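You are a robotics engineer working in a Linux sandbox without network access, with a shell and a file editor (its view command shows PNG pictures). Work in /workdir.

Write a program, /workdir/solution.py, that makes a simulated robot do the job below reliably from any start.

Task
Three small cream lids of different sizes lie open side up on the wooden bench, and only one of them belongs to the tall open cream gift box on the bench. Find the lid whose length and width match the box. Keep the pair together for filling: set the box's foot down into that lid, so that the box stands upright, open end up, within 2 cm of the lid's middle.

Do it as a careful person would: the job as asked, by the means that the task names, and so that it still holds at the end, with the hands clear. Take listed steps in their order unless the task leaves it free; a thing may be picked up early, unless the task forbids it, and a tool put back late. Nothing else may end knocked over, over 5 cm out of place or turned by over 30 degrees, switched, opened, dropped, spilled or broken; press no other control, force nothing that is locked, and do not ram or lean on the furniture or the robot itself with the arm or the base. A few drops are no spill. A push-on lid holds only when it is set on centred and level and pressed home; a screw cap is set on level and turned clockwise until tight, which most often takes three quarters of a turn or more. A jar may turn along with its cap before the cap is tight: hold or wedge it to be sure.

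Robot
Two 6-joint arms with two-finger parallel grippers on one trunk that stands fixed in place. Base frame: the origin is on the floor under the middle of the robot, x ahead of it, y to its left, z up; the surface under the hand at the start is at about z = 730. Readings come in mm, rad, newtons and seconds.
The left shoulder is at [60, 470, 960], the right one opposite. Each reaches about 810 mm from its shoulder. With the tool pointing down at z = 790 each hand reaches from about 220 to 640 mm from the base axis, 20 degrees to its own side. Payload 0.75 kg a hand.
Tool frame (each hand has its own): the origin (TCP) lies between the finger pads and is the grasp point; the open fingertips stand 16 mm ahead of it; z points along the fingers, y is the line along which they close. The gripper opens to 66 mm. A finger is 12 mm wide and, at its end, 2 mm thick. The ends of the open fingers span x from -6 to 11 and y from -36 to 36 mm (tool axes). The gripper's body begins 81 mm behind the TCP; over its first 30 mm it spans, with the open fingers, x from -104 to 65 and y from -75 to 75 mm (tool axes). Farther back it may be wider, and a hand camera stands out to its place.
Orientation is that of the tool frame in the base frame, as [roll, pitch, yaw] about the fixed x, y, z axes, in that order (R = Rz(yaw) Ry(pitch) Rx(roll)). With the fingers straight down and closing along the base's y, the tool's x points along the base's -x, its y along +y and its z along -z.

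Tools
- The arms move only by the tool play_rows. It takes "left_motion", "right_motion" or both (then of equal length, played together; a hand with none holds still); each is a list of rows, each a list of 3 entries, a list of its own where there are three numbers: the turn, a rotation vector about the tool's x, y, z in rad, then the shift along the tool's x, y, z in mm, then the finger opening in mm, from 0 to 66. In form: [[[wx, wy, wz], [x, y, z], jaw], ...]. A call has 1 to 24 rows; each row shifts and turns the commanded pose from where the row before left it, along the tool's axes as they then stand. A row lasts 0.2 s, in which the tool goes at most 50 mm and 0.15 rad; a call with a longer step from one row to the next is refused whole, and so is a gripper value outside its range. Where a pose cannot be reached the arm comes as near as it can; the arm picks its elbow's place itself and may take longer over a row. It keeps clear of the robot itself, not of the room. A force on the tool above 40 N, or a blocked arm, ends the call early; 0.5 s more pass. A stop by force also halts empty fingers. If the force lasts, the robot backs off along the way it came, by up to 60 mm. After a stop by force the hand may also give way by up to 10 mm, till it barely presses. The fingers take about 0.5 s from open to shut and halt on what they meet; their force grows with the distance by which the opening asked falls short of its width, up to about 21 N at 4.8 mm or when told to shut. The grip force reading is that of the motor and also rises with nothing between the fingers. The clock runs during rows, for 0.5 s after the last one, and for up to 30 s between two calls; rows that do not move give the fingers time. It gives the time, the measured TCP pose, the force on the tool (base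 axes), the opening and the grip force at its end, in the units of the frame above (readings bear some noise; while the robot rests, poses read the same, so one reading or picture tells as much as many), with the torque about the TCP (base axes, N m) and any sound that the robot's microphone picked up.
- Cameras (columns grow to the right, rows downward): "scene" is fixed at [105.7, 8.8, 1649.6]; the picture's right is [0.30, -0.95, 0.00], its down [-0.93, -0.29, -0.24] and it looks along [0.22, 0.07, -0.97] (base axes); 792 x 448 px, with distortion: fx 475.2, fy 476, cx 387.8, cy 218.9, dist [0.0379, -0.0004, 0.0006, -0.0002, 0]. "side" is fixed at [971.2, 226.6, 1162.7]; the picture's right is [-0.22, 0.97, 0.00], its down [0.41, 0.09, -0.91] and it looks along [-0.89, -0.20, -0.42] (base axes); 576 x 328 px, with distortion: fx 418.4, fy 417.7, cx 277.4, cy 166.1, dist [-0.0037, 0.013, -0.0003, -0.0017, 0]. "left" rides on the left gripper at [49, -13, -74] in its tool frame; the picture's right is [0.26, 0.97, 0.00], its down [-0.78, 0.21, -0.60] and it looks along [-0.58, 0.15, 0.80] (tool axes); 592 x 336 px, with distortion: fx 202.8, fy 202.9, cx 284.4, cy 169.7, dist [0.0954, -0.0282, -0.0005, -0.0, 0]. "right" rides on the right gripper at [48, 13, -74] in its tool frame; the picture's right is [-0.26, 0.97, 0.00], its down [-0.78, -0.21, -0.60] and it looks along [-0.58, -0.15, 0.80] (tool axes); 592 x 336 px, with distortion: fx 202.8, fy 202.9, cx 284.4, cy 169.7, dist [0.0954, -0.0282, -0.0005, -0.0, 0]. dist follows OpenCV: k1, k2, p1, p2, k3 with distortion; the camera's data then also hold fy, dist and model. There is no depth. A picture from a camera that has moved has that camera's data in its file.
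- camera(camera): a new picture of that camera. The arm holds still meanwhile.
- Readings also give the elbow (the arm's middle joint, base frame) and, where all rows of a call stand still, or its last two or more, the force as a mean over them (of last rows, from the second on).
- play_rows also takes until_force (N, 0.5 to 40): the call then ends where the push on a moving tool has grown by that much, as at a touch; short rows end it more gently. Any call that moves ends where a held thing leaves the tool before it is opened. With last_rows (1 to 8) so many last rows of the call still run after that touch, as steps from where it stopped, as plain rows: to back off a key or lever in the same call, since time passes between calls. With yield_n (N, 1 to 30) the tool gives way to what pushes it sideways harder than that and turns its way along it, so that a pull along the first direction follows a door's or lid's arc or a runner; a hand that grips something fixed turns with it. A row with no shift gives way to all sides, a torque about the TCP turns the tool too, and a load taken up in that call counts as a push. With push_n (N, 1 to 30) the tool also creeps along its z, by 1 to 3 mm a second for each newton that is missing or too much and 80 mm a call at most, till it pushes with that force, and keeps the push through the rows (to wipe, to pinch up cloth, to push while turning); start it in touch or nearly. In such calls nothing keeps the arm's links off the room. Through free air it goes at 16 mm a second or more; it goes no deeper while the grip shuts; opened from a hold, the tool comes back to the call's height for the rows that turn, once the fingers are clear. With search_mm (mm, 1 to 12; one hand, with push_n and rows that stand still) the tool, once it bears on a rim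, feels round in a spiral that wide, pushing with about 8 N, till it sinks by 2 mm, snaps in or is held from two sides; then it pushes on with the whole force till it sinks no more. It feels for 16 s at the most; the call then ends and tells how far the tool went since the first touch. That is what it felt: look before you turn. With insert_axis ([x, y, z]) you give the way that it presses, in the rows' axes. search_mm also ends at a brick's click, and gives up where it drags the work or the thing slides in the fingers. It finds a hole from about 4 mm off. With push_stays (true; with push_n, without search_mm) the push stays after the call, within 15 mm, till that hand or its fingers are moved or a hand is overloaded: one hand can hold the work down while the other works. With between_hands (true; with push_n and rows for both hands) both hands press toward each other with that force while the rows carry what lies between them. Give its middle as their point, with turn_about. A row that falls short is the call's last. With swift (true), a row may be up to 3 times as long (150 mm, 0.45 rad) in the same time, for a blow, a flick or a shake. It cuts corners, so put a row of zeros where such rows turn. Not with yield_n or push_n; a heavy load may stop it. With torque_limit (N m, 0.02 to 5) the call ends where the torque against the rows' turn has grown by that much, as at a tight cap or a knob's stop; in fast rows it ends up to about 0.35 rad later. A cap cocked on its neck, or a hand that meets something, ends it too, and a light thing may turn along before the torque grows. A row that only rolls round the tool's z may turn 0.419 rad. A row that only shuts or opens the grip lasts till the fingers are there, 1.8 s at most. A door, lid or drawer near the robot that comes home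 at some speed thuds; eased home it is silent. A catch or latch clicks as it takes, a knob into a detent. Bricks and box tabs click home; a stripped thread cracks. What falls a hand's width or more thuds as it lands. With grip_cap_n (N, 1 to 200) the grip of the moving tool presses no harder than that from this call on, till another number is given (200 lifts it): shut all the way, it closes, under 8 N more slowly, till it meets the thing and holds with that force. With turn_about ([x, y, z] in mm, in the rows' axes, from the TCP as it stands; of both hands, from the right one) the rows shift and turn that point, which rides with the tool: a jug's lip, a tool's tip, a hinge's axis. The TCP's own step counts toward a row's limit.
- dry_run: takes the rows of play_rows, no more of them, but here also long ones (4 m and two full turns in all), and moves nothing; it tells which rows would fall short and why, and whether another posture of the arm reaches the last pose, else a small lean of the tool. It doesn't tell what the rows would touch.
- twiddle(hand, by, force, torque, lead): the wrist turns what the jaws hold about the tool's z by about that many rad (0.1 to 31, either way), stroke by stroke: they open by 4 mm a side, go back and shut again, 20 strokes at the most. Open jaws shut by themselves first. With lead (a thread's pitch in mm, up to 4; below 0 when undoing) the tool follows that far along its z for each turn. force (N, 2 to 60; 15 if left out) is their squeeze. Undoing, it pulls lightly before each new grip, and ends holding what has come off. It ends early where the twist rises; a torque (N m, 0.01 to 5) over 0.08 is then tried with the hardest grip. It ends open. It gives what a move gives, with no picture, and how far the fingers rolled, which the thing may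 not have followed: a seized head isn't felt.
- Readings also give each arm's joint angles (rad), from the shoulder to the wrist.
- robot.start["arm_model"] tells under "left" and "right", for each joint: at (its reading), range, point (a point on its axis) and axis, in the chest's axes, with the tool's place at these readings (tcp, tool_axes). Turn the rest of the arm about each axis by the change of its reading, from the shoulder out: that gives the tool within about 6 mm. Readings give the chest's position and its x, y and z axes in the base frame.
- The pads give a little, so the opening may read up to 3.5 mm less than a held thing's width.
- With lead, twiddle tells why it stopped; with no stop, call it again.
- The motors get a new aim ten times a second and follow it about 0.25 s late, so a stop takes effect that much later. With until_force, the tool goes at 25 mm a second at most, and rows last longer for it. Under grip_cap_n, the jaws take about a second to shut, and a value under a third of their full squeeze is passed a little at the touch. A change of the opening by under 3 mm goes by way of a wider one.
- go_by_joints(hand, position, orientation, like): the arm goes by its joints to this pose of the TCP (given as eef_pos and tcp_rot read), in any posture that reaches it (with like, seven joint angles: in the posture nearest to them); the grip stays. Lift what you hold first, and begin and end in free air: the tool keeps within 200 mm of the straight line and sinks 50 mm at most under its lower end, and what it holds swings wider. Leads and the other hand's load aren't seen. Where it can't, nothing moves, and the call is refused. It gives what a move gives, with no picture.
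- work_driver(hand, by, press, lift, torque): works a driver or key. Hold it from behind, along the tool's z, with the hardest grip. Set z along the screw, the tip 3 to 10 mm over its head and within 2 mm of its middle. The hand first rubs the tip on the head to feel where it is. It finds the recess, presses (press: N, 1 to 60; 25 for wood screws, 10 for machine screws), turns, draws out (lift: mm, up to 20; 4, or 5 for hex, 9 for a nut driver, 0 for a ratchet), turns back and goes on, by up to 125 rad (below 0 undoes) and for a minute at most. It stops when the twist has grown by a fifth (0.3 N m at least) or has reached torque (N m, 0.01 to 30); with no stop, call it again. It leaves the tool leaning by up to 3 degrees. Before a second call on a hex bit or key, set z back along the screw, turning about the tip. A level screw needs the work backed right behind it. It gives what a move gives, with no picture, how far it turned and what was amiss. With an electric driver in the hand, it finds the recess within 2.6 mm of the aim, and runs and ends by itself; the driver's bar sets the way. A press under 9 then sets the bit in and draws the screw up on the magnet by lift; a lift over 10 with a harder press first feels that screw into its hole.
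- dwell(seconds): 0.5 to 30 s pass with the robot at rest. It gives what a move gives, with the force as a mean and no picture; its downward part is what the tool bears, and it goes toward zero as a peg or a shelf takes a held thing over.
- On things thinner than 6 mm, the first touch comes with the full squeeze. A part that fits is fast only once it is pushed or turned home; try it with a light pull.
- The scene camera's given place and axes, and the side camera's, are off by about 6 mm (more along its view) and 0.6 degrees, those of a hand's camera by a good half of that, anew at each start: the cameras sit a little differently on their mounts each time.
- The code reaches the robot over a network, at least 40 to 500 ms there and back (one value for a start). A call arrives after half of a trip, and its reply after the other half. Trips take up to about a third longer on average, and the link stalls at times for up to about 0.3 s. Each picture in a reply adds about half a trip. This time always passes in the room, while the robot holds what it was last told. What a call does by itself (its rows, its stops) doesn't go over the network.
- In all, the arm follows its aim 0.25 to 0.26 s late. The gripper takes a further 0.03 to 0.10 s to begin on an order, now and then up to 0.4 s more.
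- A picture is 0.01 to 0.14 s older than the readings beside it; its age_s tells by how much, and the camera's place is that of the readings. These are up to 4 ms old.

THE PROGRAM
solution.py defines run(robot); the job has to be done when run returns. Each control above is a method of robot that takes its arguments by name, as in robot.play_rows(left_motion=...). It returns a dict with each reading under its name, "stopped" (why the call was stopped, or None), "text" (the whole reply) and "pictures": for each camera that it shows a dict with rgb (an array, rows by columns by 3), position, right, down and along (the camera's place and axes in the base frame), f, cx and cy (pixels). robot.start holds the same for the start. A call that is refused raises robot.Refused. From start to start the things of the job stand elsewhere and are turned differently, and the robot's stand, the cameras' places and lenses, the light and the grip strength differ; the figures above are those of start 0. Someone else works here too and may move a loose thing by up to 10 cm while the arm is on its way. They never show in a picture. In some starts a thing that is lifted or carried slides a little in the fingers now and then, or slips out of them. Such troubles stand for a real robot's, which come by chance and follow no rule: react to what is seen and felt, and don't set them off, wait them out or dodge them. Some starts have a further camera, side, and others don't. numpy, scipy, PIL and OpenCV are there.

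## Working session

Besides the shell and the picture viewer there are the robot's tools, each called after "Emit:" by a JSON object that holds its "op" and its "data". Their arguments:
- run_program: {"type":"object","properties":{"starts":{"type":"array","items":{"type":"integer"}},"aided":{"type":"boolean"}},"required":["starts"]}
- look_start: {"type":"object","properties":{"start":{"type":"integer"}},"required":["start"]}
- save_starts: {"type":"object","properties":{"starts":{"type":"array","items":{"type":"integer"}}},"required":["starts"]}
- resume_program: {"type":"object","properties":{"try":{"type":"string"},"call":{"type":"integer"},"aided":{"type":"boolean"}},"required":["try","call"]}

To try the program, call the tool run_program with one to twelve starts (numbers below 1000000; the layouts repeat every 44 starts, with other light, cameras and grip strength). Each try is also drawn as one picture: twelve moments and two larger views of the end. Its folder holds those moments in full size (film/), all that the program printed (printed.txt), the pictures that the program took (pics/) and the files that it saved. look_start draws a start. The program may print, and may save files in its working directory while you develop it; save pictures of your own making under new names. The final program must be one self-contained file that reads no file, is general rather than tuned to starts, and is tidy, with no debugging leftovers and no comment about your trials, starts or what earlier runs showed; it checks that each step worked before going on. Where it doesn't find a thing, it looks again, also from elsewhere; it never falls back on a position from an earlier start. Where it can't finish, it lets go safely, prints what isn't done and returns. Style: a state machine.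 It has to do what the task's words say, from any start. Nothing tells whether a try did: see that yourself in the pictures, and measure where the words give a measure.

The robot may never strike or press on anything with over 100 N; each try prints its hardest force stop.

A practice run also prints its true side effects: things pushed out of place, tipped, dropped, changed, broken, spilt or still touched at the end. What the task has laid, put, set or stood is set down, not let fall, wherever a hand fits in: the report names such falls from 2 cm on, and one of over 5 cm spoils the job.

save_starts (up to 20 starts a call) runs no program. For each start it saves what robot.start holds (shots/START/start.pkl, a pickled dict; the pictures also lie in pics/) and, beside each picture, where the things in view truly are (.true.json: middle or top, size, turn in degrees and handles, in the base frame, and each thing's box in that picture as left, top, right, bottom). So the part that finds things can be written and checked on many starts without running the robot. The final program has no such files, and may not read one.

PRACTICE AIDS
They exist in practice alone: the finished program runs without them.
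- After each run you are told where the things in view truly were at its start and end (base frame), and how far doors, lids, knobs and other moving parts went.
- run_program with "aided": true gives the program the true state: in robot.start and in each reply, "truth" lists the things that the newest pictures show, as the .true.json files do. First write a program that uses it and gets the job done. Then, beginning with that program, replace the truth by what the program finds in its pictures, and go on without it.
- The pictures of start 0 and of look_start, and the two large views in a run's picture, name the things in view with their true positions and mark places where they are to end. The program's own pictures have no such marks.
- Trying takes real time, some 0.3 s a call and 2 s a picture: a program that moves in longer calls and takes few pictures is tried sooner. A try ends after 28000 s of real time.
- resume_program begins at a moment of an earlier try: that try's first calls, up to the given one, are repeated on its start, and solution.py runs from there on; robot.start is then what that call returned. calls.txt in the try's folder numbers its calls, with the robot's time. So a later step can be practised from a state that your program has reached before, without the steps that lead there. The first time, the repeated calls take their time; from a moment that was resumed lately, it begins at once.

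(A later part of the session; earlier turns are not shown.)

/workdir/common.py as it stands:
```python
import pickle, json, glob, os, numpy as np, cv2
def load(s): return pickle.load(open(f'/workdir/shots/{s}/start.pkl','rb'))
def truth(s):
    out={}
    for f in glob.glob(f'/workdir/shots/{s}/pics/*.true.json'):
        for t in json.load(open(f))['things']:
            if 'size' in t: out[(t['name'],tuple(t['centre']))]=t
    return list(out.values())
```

View /workdir/v/m0.png

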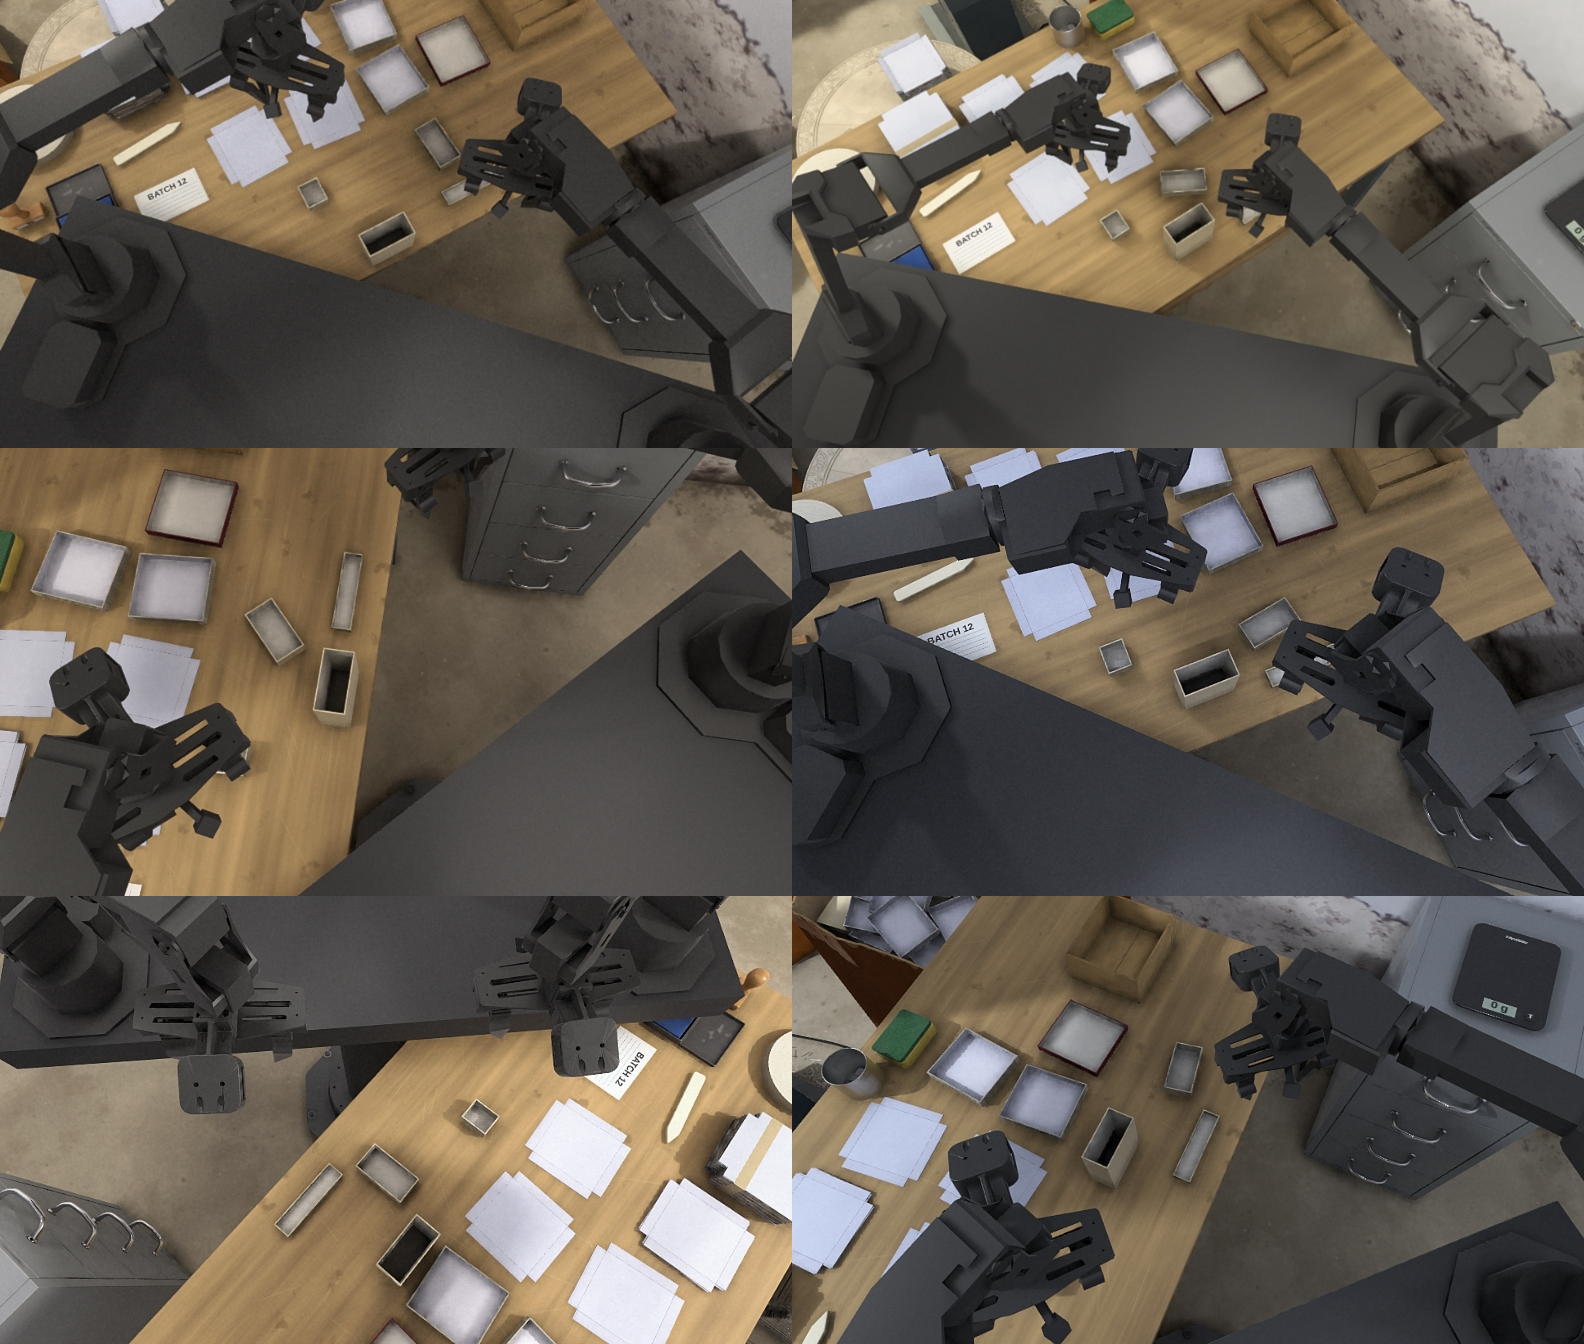

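View /workdir/v/m1.png

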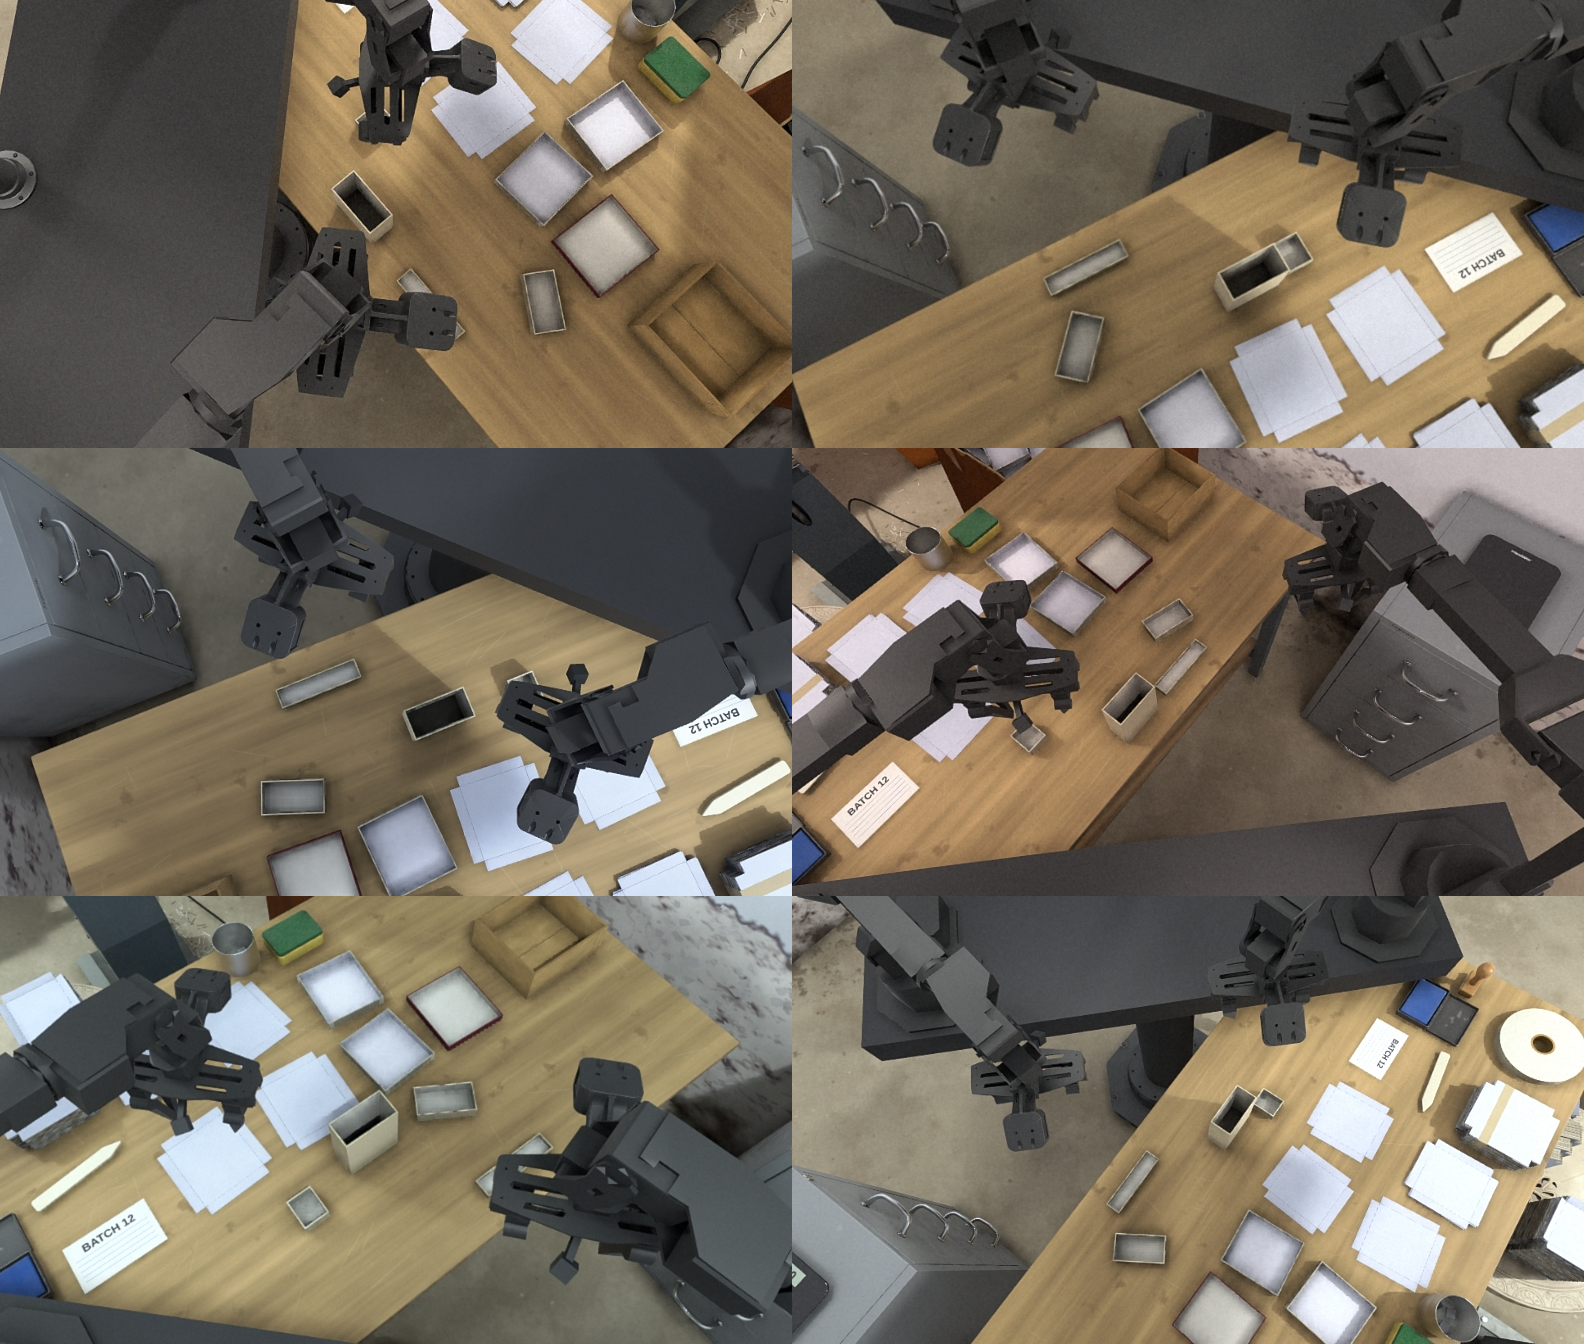

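```bash
cd /workdir; cat > reach.py <<'E'
from common import *
def wristd(sh,p,yaw,phi,e,z):
    u=np.array([np.cos(yaw),np.sin(yaw)])
    w=np.array(p[:2])-u*(e+200*np.sin(phi))
    return np.linalg.norm([w[0]-sh[0],w[1]-sh[1],z+200*np.cos(phi)-960])
for s in range(32):
    T={t['name']:t for t in truth(s)}
    b,l=T['wide gift box'],T['wide gift box lid']
    out=f"{s:2d} "
    for nm,sh in (('L',(60,470)),('R',(60,-470))):
        res=[]
        for phi in (0,15,30,45,60,75):
            e=0 if phi==0 else 20
            pk=min(wristd(sh,b['centre'],np.radians(b['yaw']+k),np.radians(phi),e,825) for k in (0,180))
            pl=min(wristd(sh,l['centre'],np.radians(l['yaw']+k),np.radians(phi),e,845) for k in (0,180))
            res.append(f"{pk:.0f}/{pl:.0f}{'*' if max(pk,pl)<590 else ('+' if pl<590 else ' ')}")
        out+=nm+' '+' '.join(res)+' | '
    print(out)
E
python3 reach.py
```

```text
 0 L 458/622  390/621  343/624  304/628  278/635  272/643  | R 578/666  552/594  538/544* 530/500* 527/468* 532/452* | 
 1 L 580/627  511/564* 463/520* 422/483* 394/457* 383/445* | R 538/642  528/606  526/583* 527/566* 532/556* 541/554* | 
 2 L 586/661  516/611  467/578* 426/551* 397/534* 386/527* | R 549/660  540/613  539/583* 541/559* 546/544* 555/539* | 
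 3 L 492/624  423/555* 376/507* 336/466* 309/436* 301/422* | R 568/598  547/596  536/598  531/603  531/610  536/618  | 
 4 L 657/589+ 585/580* 536/577* 493/578* 462/581* 449/588* | R 680/586+ 682/515+ 687/465+ 693/421+ 702/389+ 711/375+ | 
 5 L 665/871  593/803  544/755  501/714  471/684  457/669  | R 621/621  624/588+ 630/568+ 638/553+ 647/545+ 658/545+ | 
 6 L 534/805  465/744  418/702  378/667  350/642  341/629  | R 544/662  528/640  520/628  518/620  520/617  527/620  | 
 7 L 540/804  468/764  418/738  375/718  345/704  334/700  | R 658/627  647/564+ 643/521+ 643/485+ 646/459+ 653/448+ | 
 8 L 548/791  477/723  427/676  384/636  354/607  343/592  | R 631/664  621/656  617/653  617/653  621/656  628/662  | 
 9 L 614/808  543/738  495/690  453/649  424/618  411/603  | R 563/660  559/658  560/660  564/664  572/670  582/677  | 
10 L 533/678  461/619  411/580* 369/547* 339/524* 328/514* | R 730/704  719/670  715/649  714/633  716/624  722/622  | 
11 L 540/837  468/799  418/775  375/756  345/743  334/739  | R 659/667  649/619  645/589+ 644/564+ 648/548+ 654/542+ | 
12 L 508/589* 438/562* 391/546* 350/535* 323/530* 314/532* | R 565/638  546/582* 537/544* 533/513* 534/491* 540/483* | 
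13 L 591/754  521/703  472/670  431/643  402/624  390/616  | R 555/654  547/601  546/565* 548/537* 555/517* 564/510* | 
14 L 558/878  489/809  440/762  399/721  371/691  360/675  | R 557/613  545/581* 540/561* 540/547* 544/539* 552/539* | 
15 L 515/715  444/697  394/687  352/681  322/680  312/683  | R 624/614  609/545+ 603/497+ 600/456+ 602/426+ 609/412+ | 
16 L 581/777  512/726  464/693  424/665  396/646  385/638  | R 530/711  520/653  517/615  518/582* 524/560* 533/550* | 
17 L 617/789  545/778  496/773  453/771  423/772  410/776  | R 615/582+ 613/510+ 614/460+ 619/416+ 626/385+ 636/370+ | 
18 L 510/721  438/670  387/637  344/609  314/591  304/583* | R 665/617  651/569+ 644/539+ 642/514+ 644/498+ 650/493+ | 
19 L 489/731  418/702  369/685  327/672  299/665  290/665  | R 607/620  588/555* 579/510* 574/472* 575/445* 580/434* | 
20 L 468/693  396/633  346/592  303/558* 274/533* 265/523* | R 657/539+ 637/493+ 628/464+ 622/441+ 622/428+ 626/425+ | 
21 L 518/843  448/794  399/761  358/735  329/716  320/708  | R 586/596  570/557* 563/533* 560/514* 562/504* 569/502* | 
22 L 513/706  445/693  398/688  358/686  331/687  322/691  | R 550/696  531/625  521/575* 517/532* 518/500* 525/484* | 
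23 L 582/736  511/664  461/615  419/572* 389/540* 377/524* | R 608/692  601/677  599/670  602/666  607/666  616/669  | 
24 L 553/653  482/598  433/561* 390/530* 361/510* 350/501* | R 602/680  591/637  587/610  588/589* 592/575+ 599/571+ | 
25 L 562/689  490/670  440/660  397/654  367/652  355/654  | R 638/656  630/587+ 627/540+ 628/499+ 633/469+ 640/455+ | 
26 L 413/581* 342/509* 293/458* 250/414* 223/382* 218/367* | R 653/709  627/705  612/705  603/708  599/712  602/719  | 
27 L 613/692  543/620  495/570* 455/526* 426/494* 415/478* | R 521/628  515/626  515/628  519/632  527/638  537/646  | 
28 L 501/782  431/765  383/756  342/751  315/749  306/751  | R 576/563* 556/495* 547/447* 542/407* 543/377* 549/365* | 
29 L 626/814  554/759  505/723  463/693  433/672  420/662  | R 600/665  598/633  600/614  606/600  614/593  623/592  | 
30 L 550/674  478/603  429/554* 386/511* 356/479* 345/464* | R 628/590+ 618/573+ 614/565+ 614/561+ 618/562+ 626/566+ | 
31 L 563/745  494/678  446/632  406/592  378/563* 368/548* | R 533/664  520/636  516/619  515/607  520/601  528/601  | 
```

```bash
cd /workdir; cat > solution.py <<'E'
import numpy as np, pickle, os
from scipy.spatial.transform import Rotation as Rot
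LOG=[]
def pose(r,h): return np.array(r[h+'_eef_pos'],float), Rot.from_euler('xyz',r[h+'_tcp_rot']).as_matrix()
def show(tag,r,h):
    print(tag,r['clock'],r[h+'_eef_pos'],r[h+'_tcp_rot'],r[h+'_contact_force'],r[h+'_grip_width'],r[h+'_grip_force'],r['stopped'],list(r.get('pictures',{})))
def grasp_R(yaw,phi):
    u=np.array([np.cos(yaw),np.sin(yaw),0]); z=u*np.sin(phi)+np.array([0,0,-np.cos(phi)]); x=-u*np.cos(phi)+np.array([0,0,-np.sin(phi)])
    return np.column_stack([x,np.cross(z,x),z])
def run(robot):
    print(os.getcwd(),os.listdir('.'),os.path.exists('/workdir/common.py'))
    r=robot.start; h='left'
    T={t['name']:t for t in r['truth']} if isinstance(r['truth'],list) else r['truth']
    print(type(r['truth']), list(T))
    show('start',r,h)
    Z=[[0,0,0],[0,0,0],66]
    r=robot.play_rows(left_motion=[Z]); show('zero',r,h); print(r['text'])
    r=robot.play_rows(left_motion=[[[0,0,0],[0,0,30],66]]); show('down30',r,h)
    for i in range(3):
        r=robot.play_rows(left_motion=[Z]); show('zero',r,h)
    for i in range(5):
        r=robot.play_rows(left_motion=[[[0,0,0],[0,1,0],66]]); show('y+1',r,h)
    for i in range(5):
        r=robot.play_rows(left_motion=[[[0,0,0],[0,-1,0],66]]); show('y-1',r,h)
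    for i in range(5):
        r=robot.play_rows(left_motion=[[[0,0,0],[-1,0,0],66]]); show('x-1',r,h)
    for i in range(5):
        r=robot.play_rows(left_motion=[[[0,0,0],[0,0,-1],66]]); show('z-1',r,h)
    r=robot.go_by_joints(hand='right',position=[350,-330,1000],orientation=[np.pi,0,np.pi]); show('gbj',r,'right'); print(r['text'])
    b=T['wide gift box']; l=T['wide gift box lid']
    for o,z,phi in ((b,900,0),(b,860,0.0),(b,870,0.5),(l,860,0.6),(l,790,0.6)):
        R=grasp_R(np.radians(-45),phi); p=np.array([*o['centre'][:2],z])
        r=robot.go_by_joints(hand=h,position=p.tolist(),orientation=Rot.from_matrix(R).as_euler('xyz').tolist()); print(p,Rot.from_matrix(R).as_euler('xyz')); show('gbj',r,h)
        for c in ('left','scene'):
            r=robot.camera(camera=c); LOG.append(r)
    print(r['text']); print(r.keys())
    pickle.dump(LOG,open('log.pkl','wb'))
E
```

```text
(no output)
```

Emit:
{"op": "run_program", "data": {"starts": [1], "aided": true}}

```text
start 1: the program ran to its end; ended at 39 s after 41 calls; force stops 0; side effects: gift box tipped; picture: runs/003_start1/film.png
truly, at the start (base frame, mm): wide gift box middle [356.0, -25.0, 786.0], turned -45.0 degrees; wide gift box lid middle [478.0, 10.0, 741.0], turned 106.0 degrees; slim gift box lid middle [355.0, 129.0, 741.0], turned -45.0 degrees; front left blank near short wall middle [374.0, 242.0, 731.0], turned to 0.0 degrees (shut 0.0, open 90.0); front right blank near short wall middle [488.0, 127.0, 731.0], turned to 0.0 degrees (shut 0.0, open 90.0); front left blank right long wall middle [462.0, 250.0, 731.0], turned to 0.0 degrees (shut 0.0, open 90.0); front right blank left long wall middle [498.0, 215.0, 731.0], turned to 0.0 degrees (shut 0.0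, open 90.0); box blank middle [417.0, 290.0, 731.0], turned -42.0 degrees; box blank middle [537.0, 170.0, 731.0], turned -49.0 degrees; front left blank left long wall middle [373.0, 330.0, 731.0], turned to 0.0 degrees (shut 0.0, open 90.0); front right blank right long wall middle [577.0, 124.0, 731.0], turned to 0.0 degrees (shut 0.0, open 90.0); front left blank far short wall middle [461.0, 338.0, 731.0], turned to 0.0 degrees (shut 0.0, open 90.0); front right blank far short wall middle [587.0, 212.0, 731.0], turned to 0.0 degrees (shut 0.0, open 90.0); maroon gift box lid middle [468.0, -168.0, 736.0], turned -45.0 degrees; rear right blank near short wall middle [624.0, 261.0, 731.0], turned to 0.0 degrees (shut 0.0, open 90.0); batch card middle [269.0, 396.0, 731.0], turned -45.0 degrees
truly, at the end (base frame, mm): wide gift box middle [399.0, 43.0, 765.0], turned -42.0 degrees; wide gift box lid middle [479.0, 10.0, 741.0], turned 106.0 degrees; front right blank near short wall middle [488.0, 127.0, 731.0], turned to 0.0 degrees (shut 0.0, open 90.0); front right blank right long wall middle [577.0, 124.0, 731.0], turned to 0.0 degrees (shut 0.0, open 90.0); taped tray middle [640.0, 53.0, 739.0], turned -41.0 degrees; box blank middle [537.0, 170.0, 731.0], turned -49.0 degrees; slim gift box lid middle [355.0, 129.0, 741.0], turned -45.0 degrees; maroon gift box lid middle [468.0, -168.0, 736.0], turned -45.0 degrees; front right blank left long wall middle [498.0, 215.0, 731.0], turned to 0.0 degrees (shut 0.0, open 90.0); front right blank far short wall middle [587.0, 212.0, 731.0], turned to 0.0 degrees (shut 0.0, open 90.0); front left blank right long wall middle [462.0, 250.0, 731.0], turned to 0.0 degrees (shut 0.0, open 90.0); front left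 blank near short wall middle [374.0, 242.0, 731.0], turned to 0.0 degrees (shut 0.0, open 90.0); maroon box lid middle [742.0, -49.0, 738.0], turned -48.0 degrees; box blank middle [417.0, 290.0, 731.0], turned -42.0 degrees; rear right blank near short wall middle [624.0, 261.0, 731.0], turned to 0.0 degrees (shut 0.0, open 90.0); taped tray middle [753.0, 152.0, 739.0], turned -51.0 degrees
truly, parts that move: front left blank near short wall turns from 0 (shut) to 90 (open) degrees: 0 at the start, 0 to 0 on the way, 0 at the end; front right blank near short wall turns from 0 (shut) to 90 (open) degrees: 0 at the start, 0 to 0 on the way, 0 at the end; front left blank right long wall turns from 0 (shut) to 90 (open) degrees: 0 at the start, 0 to 0 on the way, 0 at the end; front right blank left long wall turns from 0 (shut) to 90 (open) degrees: 0 at the start, 0 to 0 on the way, 0 at the end; front left blank left long wall turns from 0 (shut) to 90 (open) degrees: 0 at the start, 0 to 0 on the way, 0 at the end; front right blank right long wall turns from 0 (shut) to 90 (open) degrees: 0 at the start, 0 to 0 on the way, 0 at the end; front left blank far short wall turns from 0 (shut) to 90 (open) degrees: 0 at the start, 0 to 0 on the way, 0 at the end; front right blank far short wall turns from 0 (shut) to 90 (open) degrees: 0 at the start, 0 to 0 on the way, 0 at the end
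, 12.4, -4.2] 66.0 0.0 None []
x-1 16.2 [387.6, 156.1, 948.9] [3.136, -0.005, 3.14] [-11.4, 10.5, -3.5] 66.0 0.0 None []
x-1 17.3 [388.1, 155.6, 948.7] [3.138, -0.005, 3.14] [-13.2, 12.5, -4.4] 66.0 0.1 None []
x-1 18.3 [389.3, 155.5, 948.5] [3.138, -0.005, 3.141] [-13.0, 11.4, -4.3] 66.0 0.1 None []
x-1 19.3 [389.5, 155.4, 948.7] [3.138, -0.003, 3.141] [-12.9, 11.5, -3.8] 66.0 0.1 None []
x-1 20.3 [390.8, 155.4, 949.0] [3.138, -0.005, 3.141] [-12.8, 11.0, -4.2] 66.0 0.1 None []
z-1 21.3 [390.9, 155.3, 949.6] [3.136, -0.005, 3.141] [-12.4, 10.6, -4.3] 66.0 0.1 None []
z-1 22.3 [391.4, 155.3, 950.3] [3.136, -0.005, 3.141] [-12.8, 11.3, -4.2] 66.0 0.0 None []
z-1 23.4 [391.5, 155.0, 951.3] [3.136, -0.005, 3.141] [-13.0, 11.3, -4.1] 66.0 0.1 None []
z-1 24.4 [391.9, 155.2, 952.4] [3.136, -0.007, 3.141] [-12.0, 11.4, -4.2] 66.0 0.0 None []
z-1 25.4 [392.1, 155.1, 952.8] [3.136, -0.006, 3.142] [-12.4, 10.4, -4.4] 66.0 0.1 None []
gbj 27.0 [350.3, -328.1, 990.3] [-3.124, -0.031, -3.14] [13.3, 7.0, 2.7] 66.0 0.0 None []
clock: 27.0
left_eef_pos: [392.6, 154.9, 953.1]
left_tcp_rot: [3.136, -0.006, 3.142]
left_contact_force: [-12.1, 11.1, -4.7]
left_moment: [-0.2, -0.23, 0.04]
left_grip_width: 66.0
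left_grip_force: 0.1
left_joint angles: [0.759, 0.379, 0.0, 1.407, 0.0, 1.365, 0.757]
left_elbow: [181.1, 356.1, 1216.9]
right_eef_pos: [350.3, -328.1, 990.3]
right_tcp_rot: [-3.124, -0.031, -3.14]
right_contact_force: [13.3, 7.0, 2.7]
right_moment: [-0.16, 0.34, -0.05]
right_grip_width: 66.0
right_grip_force: 0.0
right_joint angles: [0.456, -0.066, 0.0, 1.883, -0.002, 1.361, 0.454]
right_elbow: [95.9, -453.0, 1262.9]
chest position: [-0.1, -0.1, 960.1]
chest axes: [[1.0, 0.0, 0.0], [0.0, 1.0, 0.0], [0.0, 0.0, 1.0]]
[356. -25. 900.] [3.14159265 0.         2.35619449]
gbj 28.9 [355.3, -22.2, 891.3] [3.135, -0.019, 2.363] [-16.7, 26.9, -3.6] 66.0 0.0 None []
[356. -25. 860.] [3.14159265 0.         2.35619449]
gbj 31.0 [356.1, -23.5, 855.8] [3.136, -0.009, 2.363] [3.9, -6.3, 5.4] 66.0 0.0 None []
[356. -25. 870.] [3.14159265 0.5        2.35619449]
gbj 34.0 [354.6, -19.4, 843.9] [3.126, 0.452, 2.354] [10.7, -17.3, -3.8] 66.0 0.0 None []
[478.  10. 860.] [3.14159265 0.6        2.35619449]
gbj 36.1 [472.7, 13.9, 849.7] [3.136, 0.576, 2.356] [-11.2, 13.7, 3.2] 66.0 0.0 None []
[478.  10. 790.] [3.14159265 0.6        2.35619449]
gbj 38.2 [475.9, 11.1, 785.6] [3.138, 0.59, 2.354] [2.5, -3.8, 4.7] 66.0 0.1 None []
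taken
dict_keys(['stopped', 'text', 'taken', 'truth', 'pictures'])
```

```bash
cd /workdir/runs/003_start1; ls . pics film; head -c 3500 printed.txt; cat calls.txt | tail -5
```

```text
.:
calls.txt
film
film.png
log.pkl
pics
printed.txt
solution.py

film:
00_0s.png
01_5s.png
02_10s.png
03_15s.png
04_20s.png
05_25s.png
06_30s.png
07_32s.png
08_35s.png
09_37s.png
10_39s.png
11_39s.png

pics:
000_left.json
000_left.png
000_right.json
000_right.png
000_scene.json
000_scene.png
000_side.json
000_side.png
033_left.json
033_left.png
034_scene.json
034_scene.png
036_left.json
036_left.png
037_scene.json
037_scene.png
039_left.json
039_left.png
040_scene.json
040_scene.png
042_left.json
042_left.png
043_scene.json
043_scene.png
045_left.json
045_left.png
046_scene.json
046_scene.png
/workdir/runs/003_start1 ['.link', 'solution.py', 'printed.txt', 'pics'] True
<class 'list'> ['wide gift box', 'wide gift box lid', 'slim gift box lid', 'front left blank near short wall', 'front right blank near short wall', 'front left blank right long wall', 'front right blank left long wall', 'box blank', 'front left blank left long wall', 'front right blank right long wall', 'front left blank far short wall', 'front right blank far short wall', 'maroon gift box lid', 'rear right blank near short wall', 'batch card']
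start 0.0 [388.4, 154.7, 975.8] [3.133, -0.01, 3.14] [0.2, 0.7, -0.3] 66.0 0.1 None ['scene', 'right', 'left', 'side']
zero 0.9 [388.3, 154.6, 975.8] [3.133, -0.01, 3.14] [-4.9, 3.5, -2.3] 66.0 0.1 None []
clock: 0.9
left_eef_pos: [388.3, 154.6, 975.8]
left_tcp_rot: [3.133, -0.01, 3.14]
left_contact_force: [-4.9, 3.5, -2.3]
left_mean force: [-4.31, 3.73, -2.5]
left_moment: [-0.17, -0.27, 0.05]
left_grip_width: 66.0
left_grip_force: 0.1
left_joint angles: [0.764, 0.36, 0.0, 1.36, 0.002, 1.436, 0.761]
left_elbow: [176.1, 358.1, 1220.0]
right_eef_pos: [322.1, -148.6, 1042.8]
right_tcp_rot: [-3.131, -0.005, -3.142]
right_contact_force: [-0.1, -1.9, -1.1]
right_mean force: [-0.67, -1.92, -1.47]
right_moment: [0.24, -0.08, 0.05]
right_grip_width: 66.0
right_grip_force: 0.1
right_joint angles: [0.887, 0.195, 0.0, 1.375, -0.002, 1.581, 0.887]
right_elbow: [134.0, -380.1, 1243.1]
left joints allow a turn about the tool's z of: [3.665, -2.269]
chest position: [-0.1, -0.1, 960.1]
chest axes: [[1.0, 0.0, 0.0], [0.0, 1.0, 0.0], [0.0, 0.0, 1.0]]
down30 2.0 [388.3, 154.7, 954.7] [3.141, -0.002, 3.14] [2.3, -1.7, 5.6] 66.0 0.1 None []
zero 3.0 [388.2, 154.9, 953.4] [3.141, -0.004, 3.14] [0.8, 0.0, 5.0] 66.0 0.1 None []
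zero 4.0 [388.4, 154.8, 952.9] [3.141, -0.002, 3.14] [3.7, -4.0, 5.8] 66.0 0.1 None []
zero 5.0 [388.4, 154.6, 952.3] [3.141, -0.002, 3.14] [2.5, -0.6, 5.0] 66.0 0.0 None []
y+1 6.0 [387.9, 155.2, 951.0] [3.14, -0.004, 3.14] [4.0, -3.7, 6.0] 66.0 0.1 None []
y+1 7.0 [387.8, 155.3, 950.7] [3.14, -0.004, 3.14] [4.4, -4.8, 5.4] 66.0 0.0 None []
y+1 8.0 [388.0, 156.2, 950.1] [3.14, -0.004, 3.142] [4.6, -4.9, 5.1] 66.0 0.1 None []
y+1 9.1 [387.8, 157.9, 948.2] [3.136, -0.007, 3.141] [5.2, -6.6, 5.4] 66.0 0.0 None []
y+1 10.1 [387.8, 158.9, 947.1] [3.135, -0.009, -3.141] [6.3, -7.6, 4.0] 66.0 0.1 None []
y-1 11.1 [387.8, 159.0, 946.9] [3.133, -0.009, -3.141] [5.6, -7.0, 4.7] 66.0 0.1 None []
y-1 12.1 [387.8, 159.1, 946.8] [3.133, -0.01, -3.141] [-0.9, 1.6, -0.4] 66.0 0.2 None []
y-1 13.1 [387.8, 159.0, 946.8] [3.133, -0.009, -3.141] [-6.8, 6.1, -2.1] 66.0 0.0 None []
y-1 14.2 [386.5, 157.0, 947.6] [3.135, -0.009, 3.14] [-10.8, 11.4, -5.5] 66.0 0.1 None []
y-1 15.2 [387.5, 156.2, 948.9] [3.136, -0.005, 3.14] [-12.6, 12.4, -4.2] 66.0 0.0 None []
x-1 16.2 [387.6, 156.1, 948.9] [3.136, -0.005, 3.14] [-11.4, 10.5, -3.5] 66.0 0.0 None []
x-1 17.3 [388.1, 155.6, 948.7] [3.138, -0.005, 3.14] [-13.2, 12.5, -4.4] 66.0 0.1 None []
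x-1 18.3 [389.3, 155.5, 948.5] [3.138, -0.005, 3.141] [-13.0, 11.4, -4.3] 66.0 0.1 None []
x-1 19.3 [389.5, 155.4, 948.7] [3.138, -0.003, 3.141] [-12.9, 11.5, -3.8] 66.0 0.1 None []
x-1 20.3 [390.8, 155.4, 949.0] [3.138, -0.005, 3.141] [-12.8, 11.0, -4.2] 66.0 0.1 None []
z-1 21.3 [390.9, 155.3, 949.6] [3.136, -0.005, 3.141] [-12.4, 10.6, -4.3] 66.0 0.1 None []
z-1 22.3 [391.4, 155.3, 950.3] [3.136, -0.005, 3.141] [-12.8, 11.3, -4.2] 66.0 0.0 None []
z-1 23.4 [391.5, 155.0, 951.3] [3.136, -0.005, 3.141] [-13.0,37 36.4 s camera
38 36.9 s camera
39 38.2 s go_by_joints
40 38.6 s camera
41 39.0 s camera
```

View /workdir/runs/003_start1/film.png

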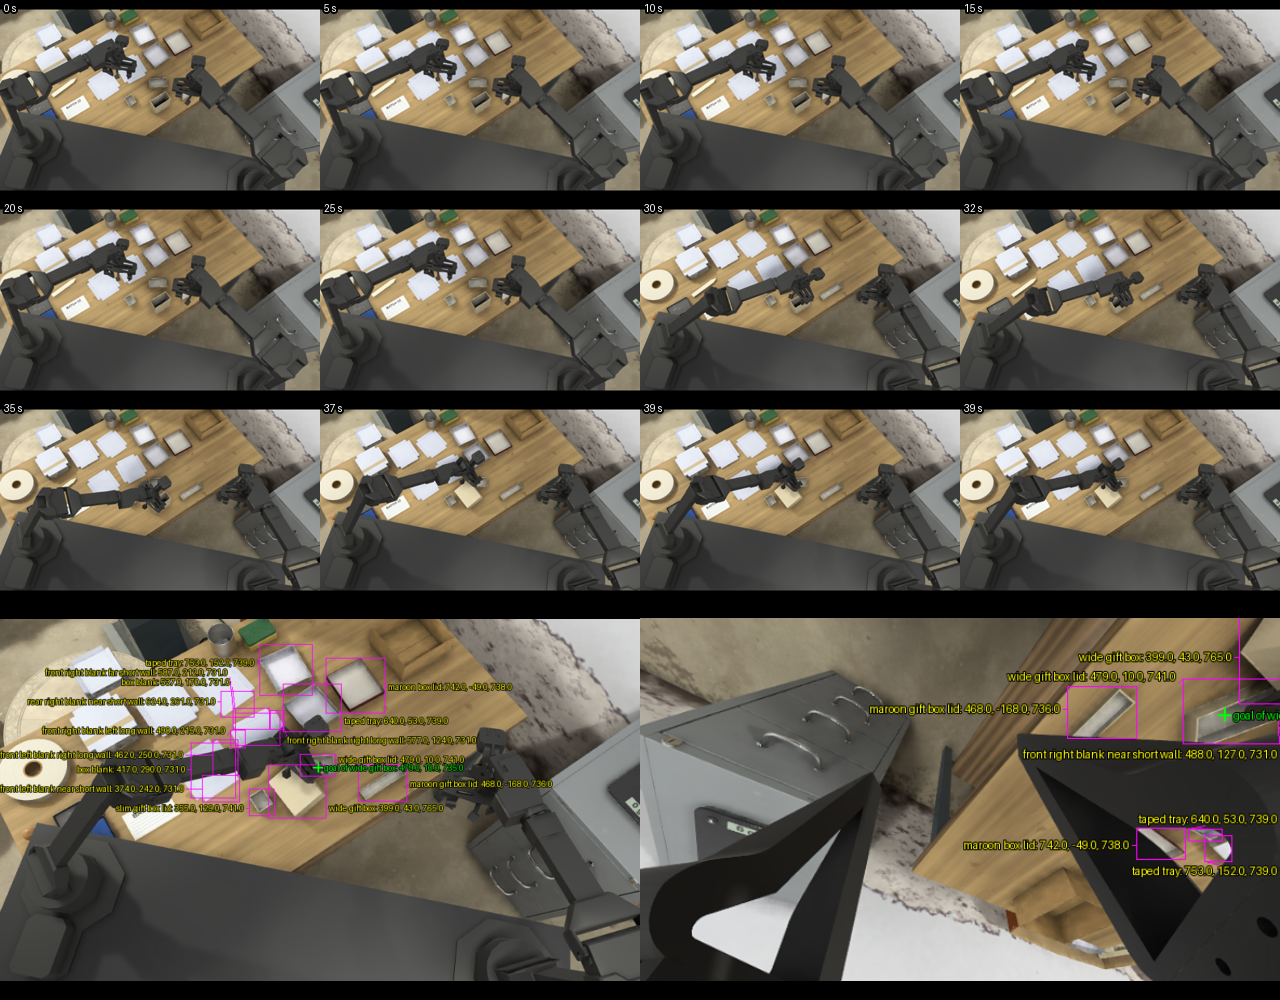

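```bash
cd /workdir; python3 -c "
import cv2,numpy as np
ims=[cv2.imread(f'runs/003_start1/pics/{n:03d}_left.png') for n in (33,36,39,45)]
ims=[cv2.resize(i,None,fx=1.3,fy=1.3,interpolation=cv2.INTER_CUBIC) for i in ims]
cv2.imwrite('v/a.png',np.vstack([np.hstack(ims[:2]),np.hstack(ims[2:])]))
"
```

```text
(no output)
```

View /workdir/v/a.png

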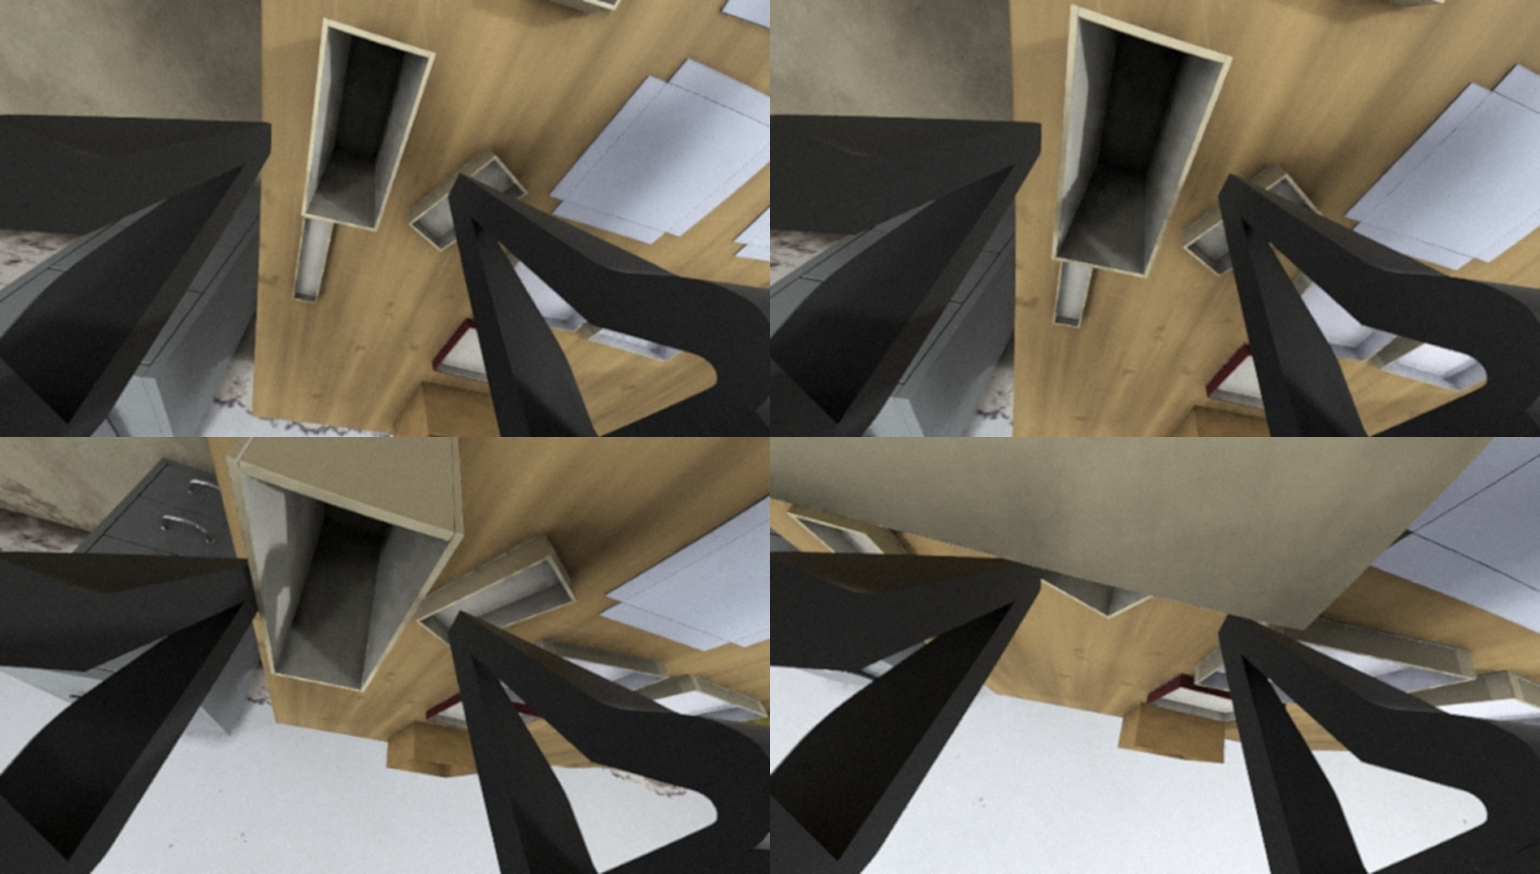

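```bash
cd /workdir; python3 -c "
import cv2,numpy as np
a=cv2.imread('runs/003_start1/pics/039_left.png')[0:150,160:460]
b=cv2.imread('runs/003_start1/pics/033_left.png')[90:240,210:420]
c=cv2.imread('runs/003_start1/pics/000_scene.png')[140:290,300:480]
a=cv2.resize(a,None,fx=4,fy=4,interpolation=cv2.INTER_CUBIC)
d=cv2.resize(np.hstack([b[:,:160],c[:,:140]]),None,fx=4,fy=4,interpolation=cv2.INTER_CUBIC)
cv2.imwrite('v/a.png',np.vstack([a,d]))
"
```

```text
(no output)
```

View /workdir/v/a.png

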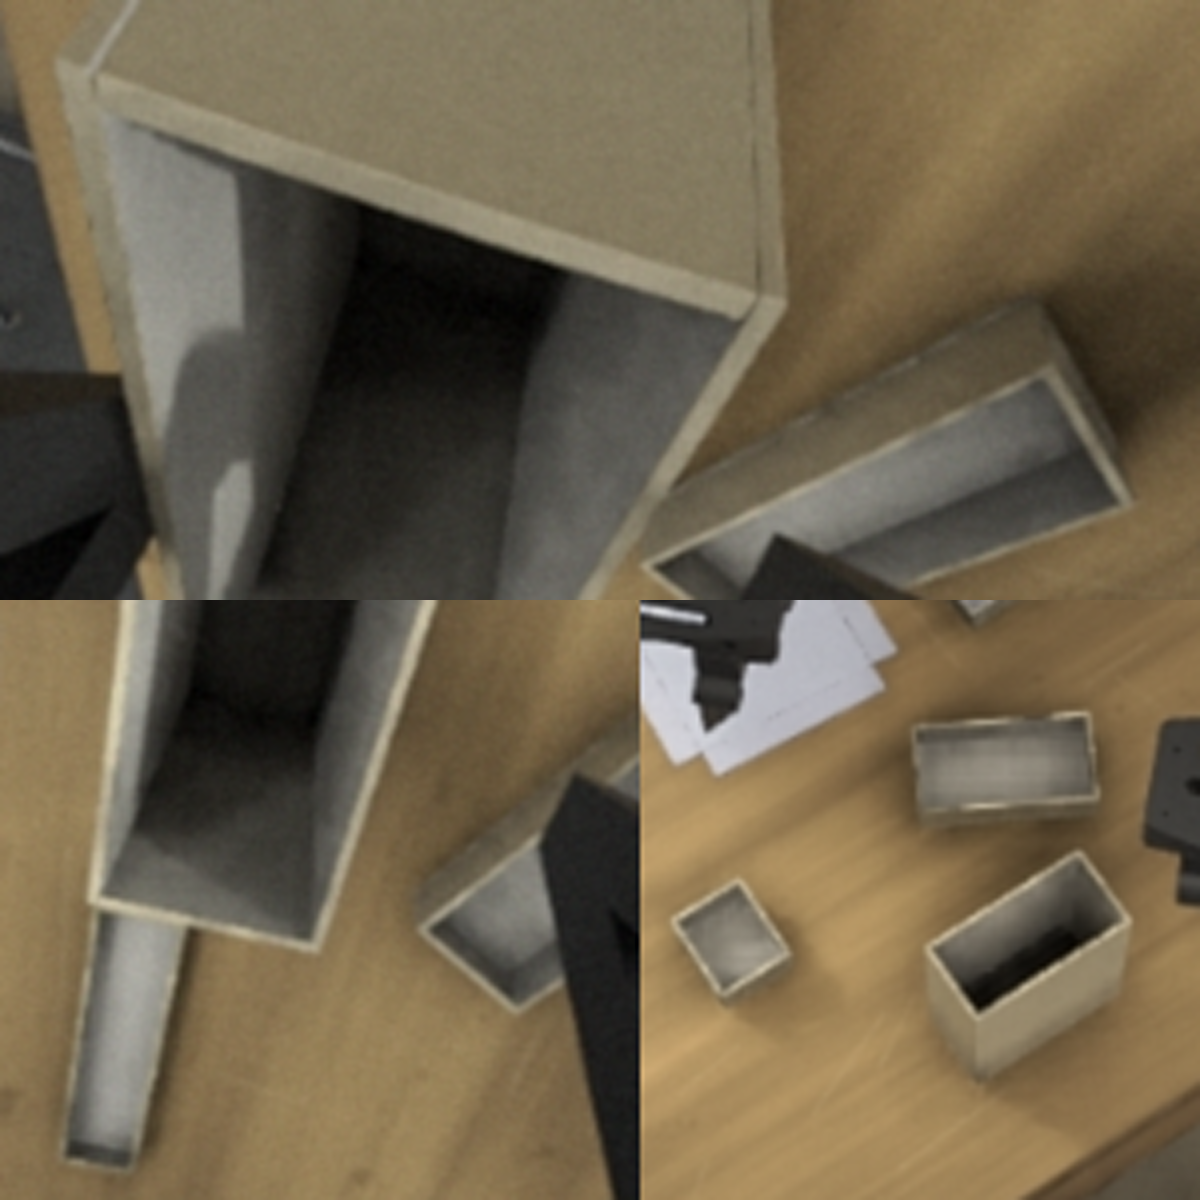

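```bash
cd /workdir; cat > kin.py <<'E'
import numpy as np
from scipy.spatial.transform import Rotation
def rot(v): return Rotation.from_rotvec(v).as_matrix()
def rotvec(R): return Rotation.from_matrix(R).as_rotvec()
def rx(a): c,s=np.cos(a),np.sin(a); return np.array([[1,0,0],[0,c,-s],[0,s,c]])
def ry(a): c,s=np.cos(a),np.sin(a); return np.array([[c,0,s],[0,1,0],[-s,0,c]])
def rz(a): c,s=np.cos(a),np.sin(a); return np.array([[c,-s,0],[s,c,0],[0,0,1]])
def frame(R,p):
    T=np.eye(4); T[:3,:3]=R; T[:3,3]=p; return T
inv=np.linalg.inv
UP,FORE,HAND=305.9,300.0,200.0
TOOL=ry(np.pi/2)@rz(np.pi)   # tool z along link x
TOOL=np.array([[0,0,1],[0,1,0],[-1,0,0.]])
def shoulder(h): return np.array([60,470. if h=='left' else -470.,960])
def fk(h,q):
    A=rz(q[0]); U=A@ry(q[1]-np.pi/2); F=U@ry(q[2]); R=F@rx(q[3])@ry(q[4])@rx(q[5])
    return frame(R@TOOL,shoulder(h)+U[:,0]*UP+F[:,0]*FORE+R[:,0]*HAND)
def ik(h,T):
    w=T[:3,3]-HAND*T[:3,2]-shoulder(h); d=np.linalg.norm(w)
    c=(d*d-UP**2-FORE**2)/(2*UP*FORE)
    if abs(c)>1: return None
    q2=np.arccos(c); q0=np.arctan2(w[1],w[0])
    q1=np.arctan2(np.hypot(w[0],w[1]),w[2])-np.arctan2(FORE*np.sin(q2),UP+FORE*c)
    M=(rz(q0)@ry(q1+q2-np.pi/2)).T@T[:3,:3]@TOOL.T
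    return np.array([q0,q1,q2,np.arctan2(M[1,0],-M[2,0]),np.arccos(np.clip(M[0,0],-1,1)),np.arctan2(M[0,1],M[0,2])])
def pose(r,h): return frame(Rotation.from_euler('xyz',r[h+'_tcp_rot']).as_matrix(),r[h+'_eef_pos'])
def rows(T,path,jaw):
    out=[]
    for N in path:
        D=inv(T)@N; out.append([rotvec(D[:3,:3]).tolist(),D[:3,3].tolist(),jaw]); T=N
    return out
E
python3 -c "
from kin import *; from common import *
np.set_printoptions(precision=3,suppress=True)
for s in (0,5):
  r=load(s)
  for h in ('left','right'):
    q=ik(h,pose(r,h)); print(q,r[h+'_joint angles'],np.abs(fk(h,q)-pose(r,h)).max())
"
cat > solution.py <<'E'
import sys; sys.path.insert(0,'/workdir')
from kin import *
import pickle
def run(robot):
    np.set_printoptions(precision=1,suppress=True,linewidth=150)
    r=robot.start; h='right'; cmd=pose(r,h); log=[]
    def go(qs,tag):
        nonlocal cmd,r
        path=[fk(h,q) for q in qs]
        r=robot.play_rows(right_motion=rows(cmd,path,66)); cmd=path[-1]
        log.append((tag,qs[-1],ik(h,pose(r,h)),r))
    q=ik(h,cmd); q0=np.array([0.4,1.1,0.7,0.3,1.0,0.3])
    go([q+(q0-q)*t for t in np.linspace(0,1,21)[1:]],'go')
    for i in range(3): go([q0],'hold')
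    for a in list(np.arange(0,0.041,0.005))+list(np.arange(0.035,-0.041,-0.005))+list(np.arange(-0.035,0.001,0.005)):
        go([q0+a],'ramp')
    S=np.array([1,1,-1,1,1,1])
    for sg in (1,-1,1,-1):
        go([q0+sg*0.03*S,q0+sg*0.06*S],'away')
        go([q0+sg*S*a for a in (0.02,-0.02,0.017,-0.014,0.011,-0.008,0.005,-0.002,0)],'dither')
        go([q0],'hold')
    for sg in (1,-1,1,-1):
        go([q0+sg*0.03*S,q0+sg*0.06*S],'away')
        go([q0+sg*0.03*S,q0],'back')
        for i in range(2):
            r=robot.dwell(seconds=3); log.append(('dwell',q0,ik(h,pose(r,h)),r))
    pickle.dump((q0,log),open('log.pkl','wb'))
E
```

```text
[-0.699  0.287  1.27   0.001  1.594 -0.698] [0.7, 0.091, 0.0, 1.468, 0.0, 1.593, 0.696] 5.684341886080802e-14
[ 0.937  0.637  1.004 -0.001  1.515  0.936] [0.937, 0.442, 0.0, 1.199, 0.0, 1.515, 0.934] 5.684341886080802e-14
[-1.066  0.56   0.898  0.001  1.697 -1.066] [1.066, 0.363, 0.0, 1.096, 0.0, 1.696, 1.065] 1.1368683772161603e-13
[ 0.539  0.467  1.238 -0.001  1.449  0.538] [0.539, 0.272, 0.0, 1.433, 0.0, 1.45, 0.536] 8.526512829121202e-14
```

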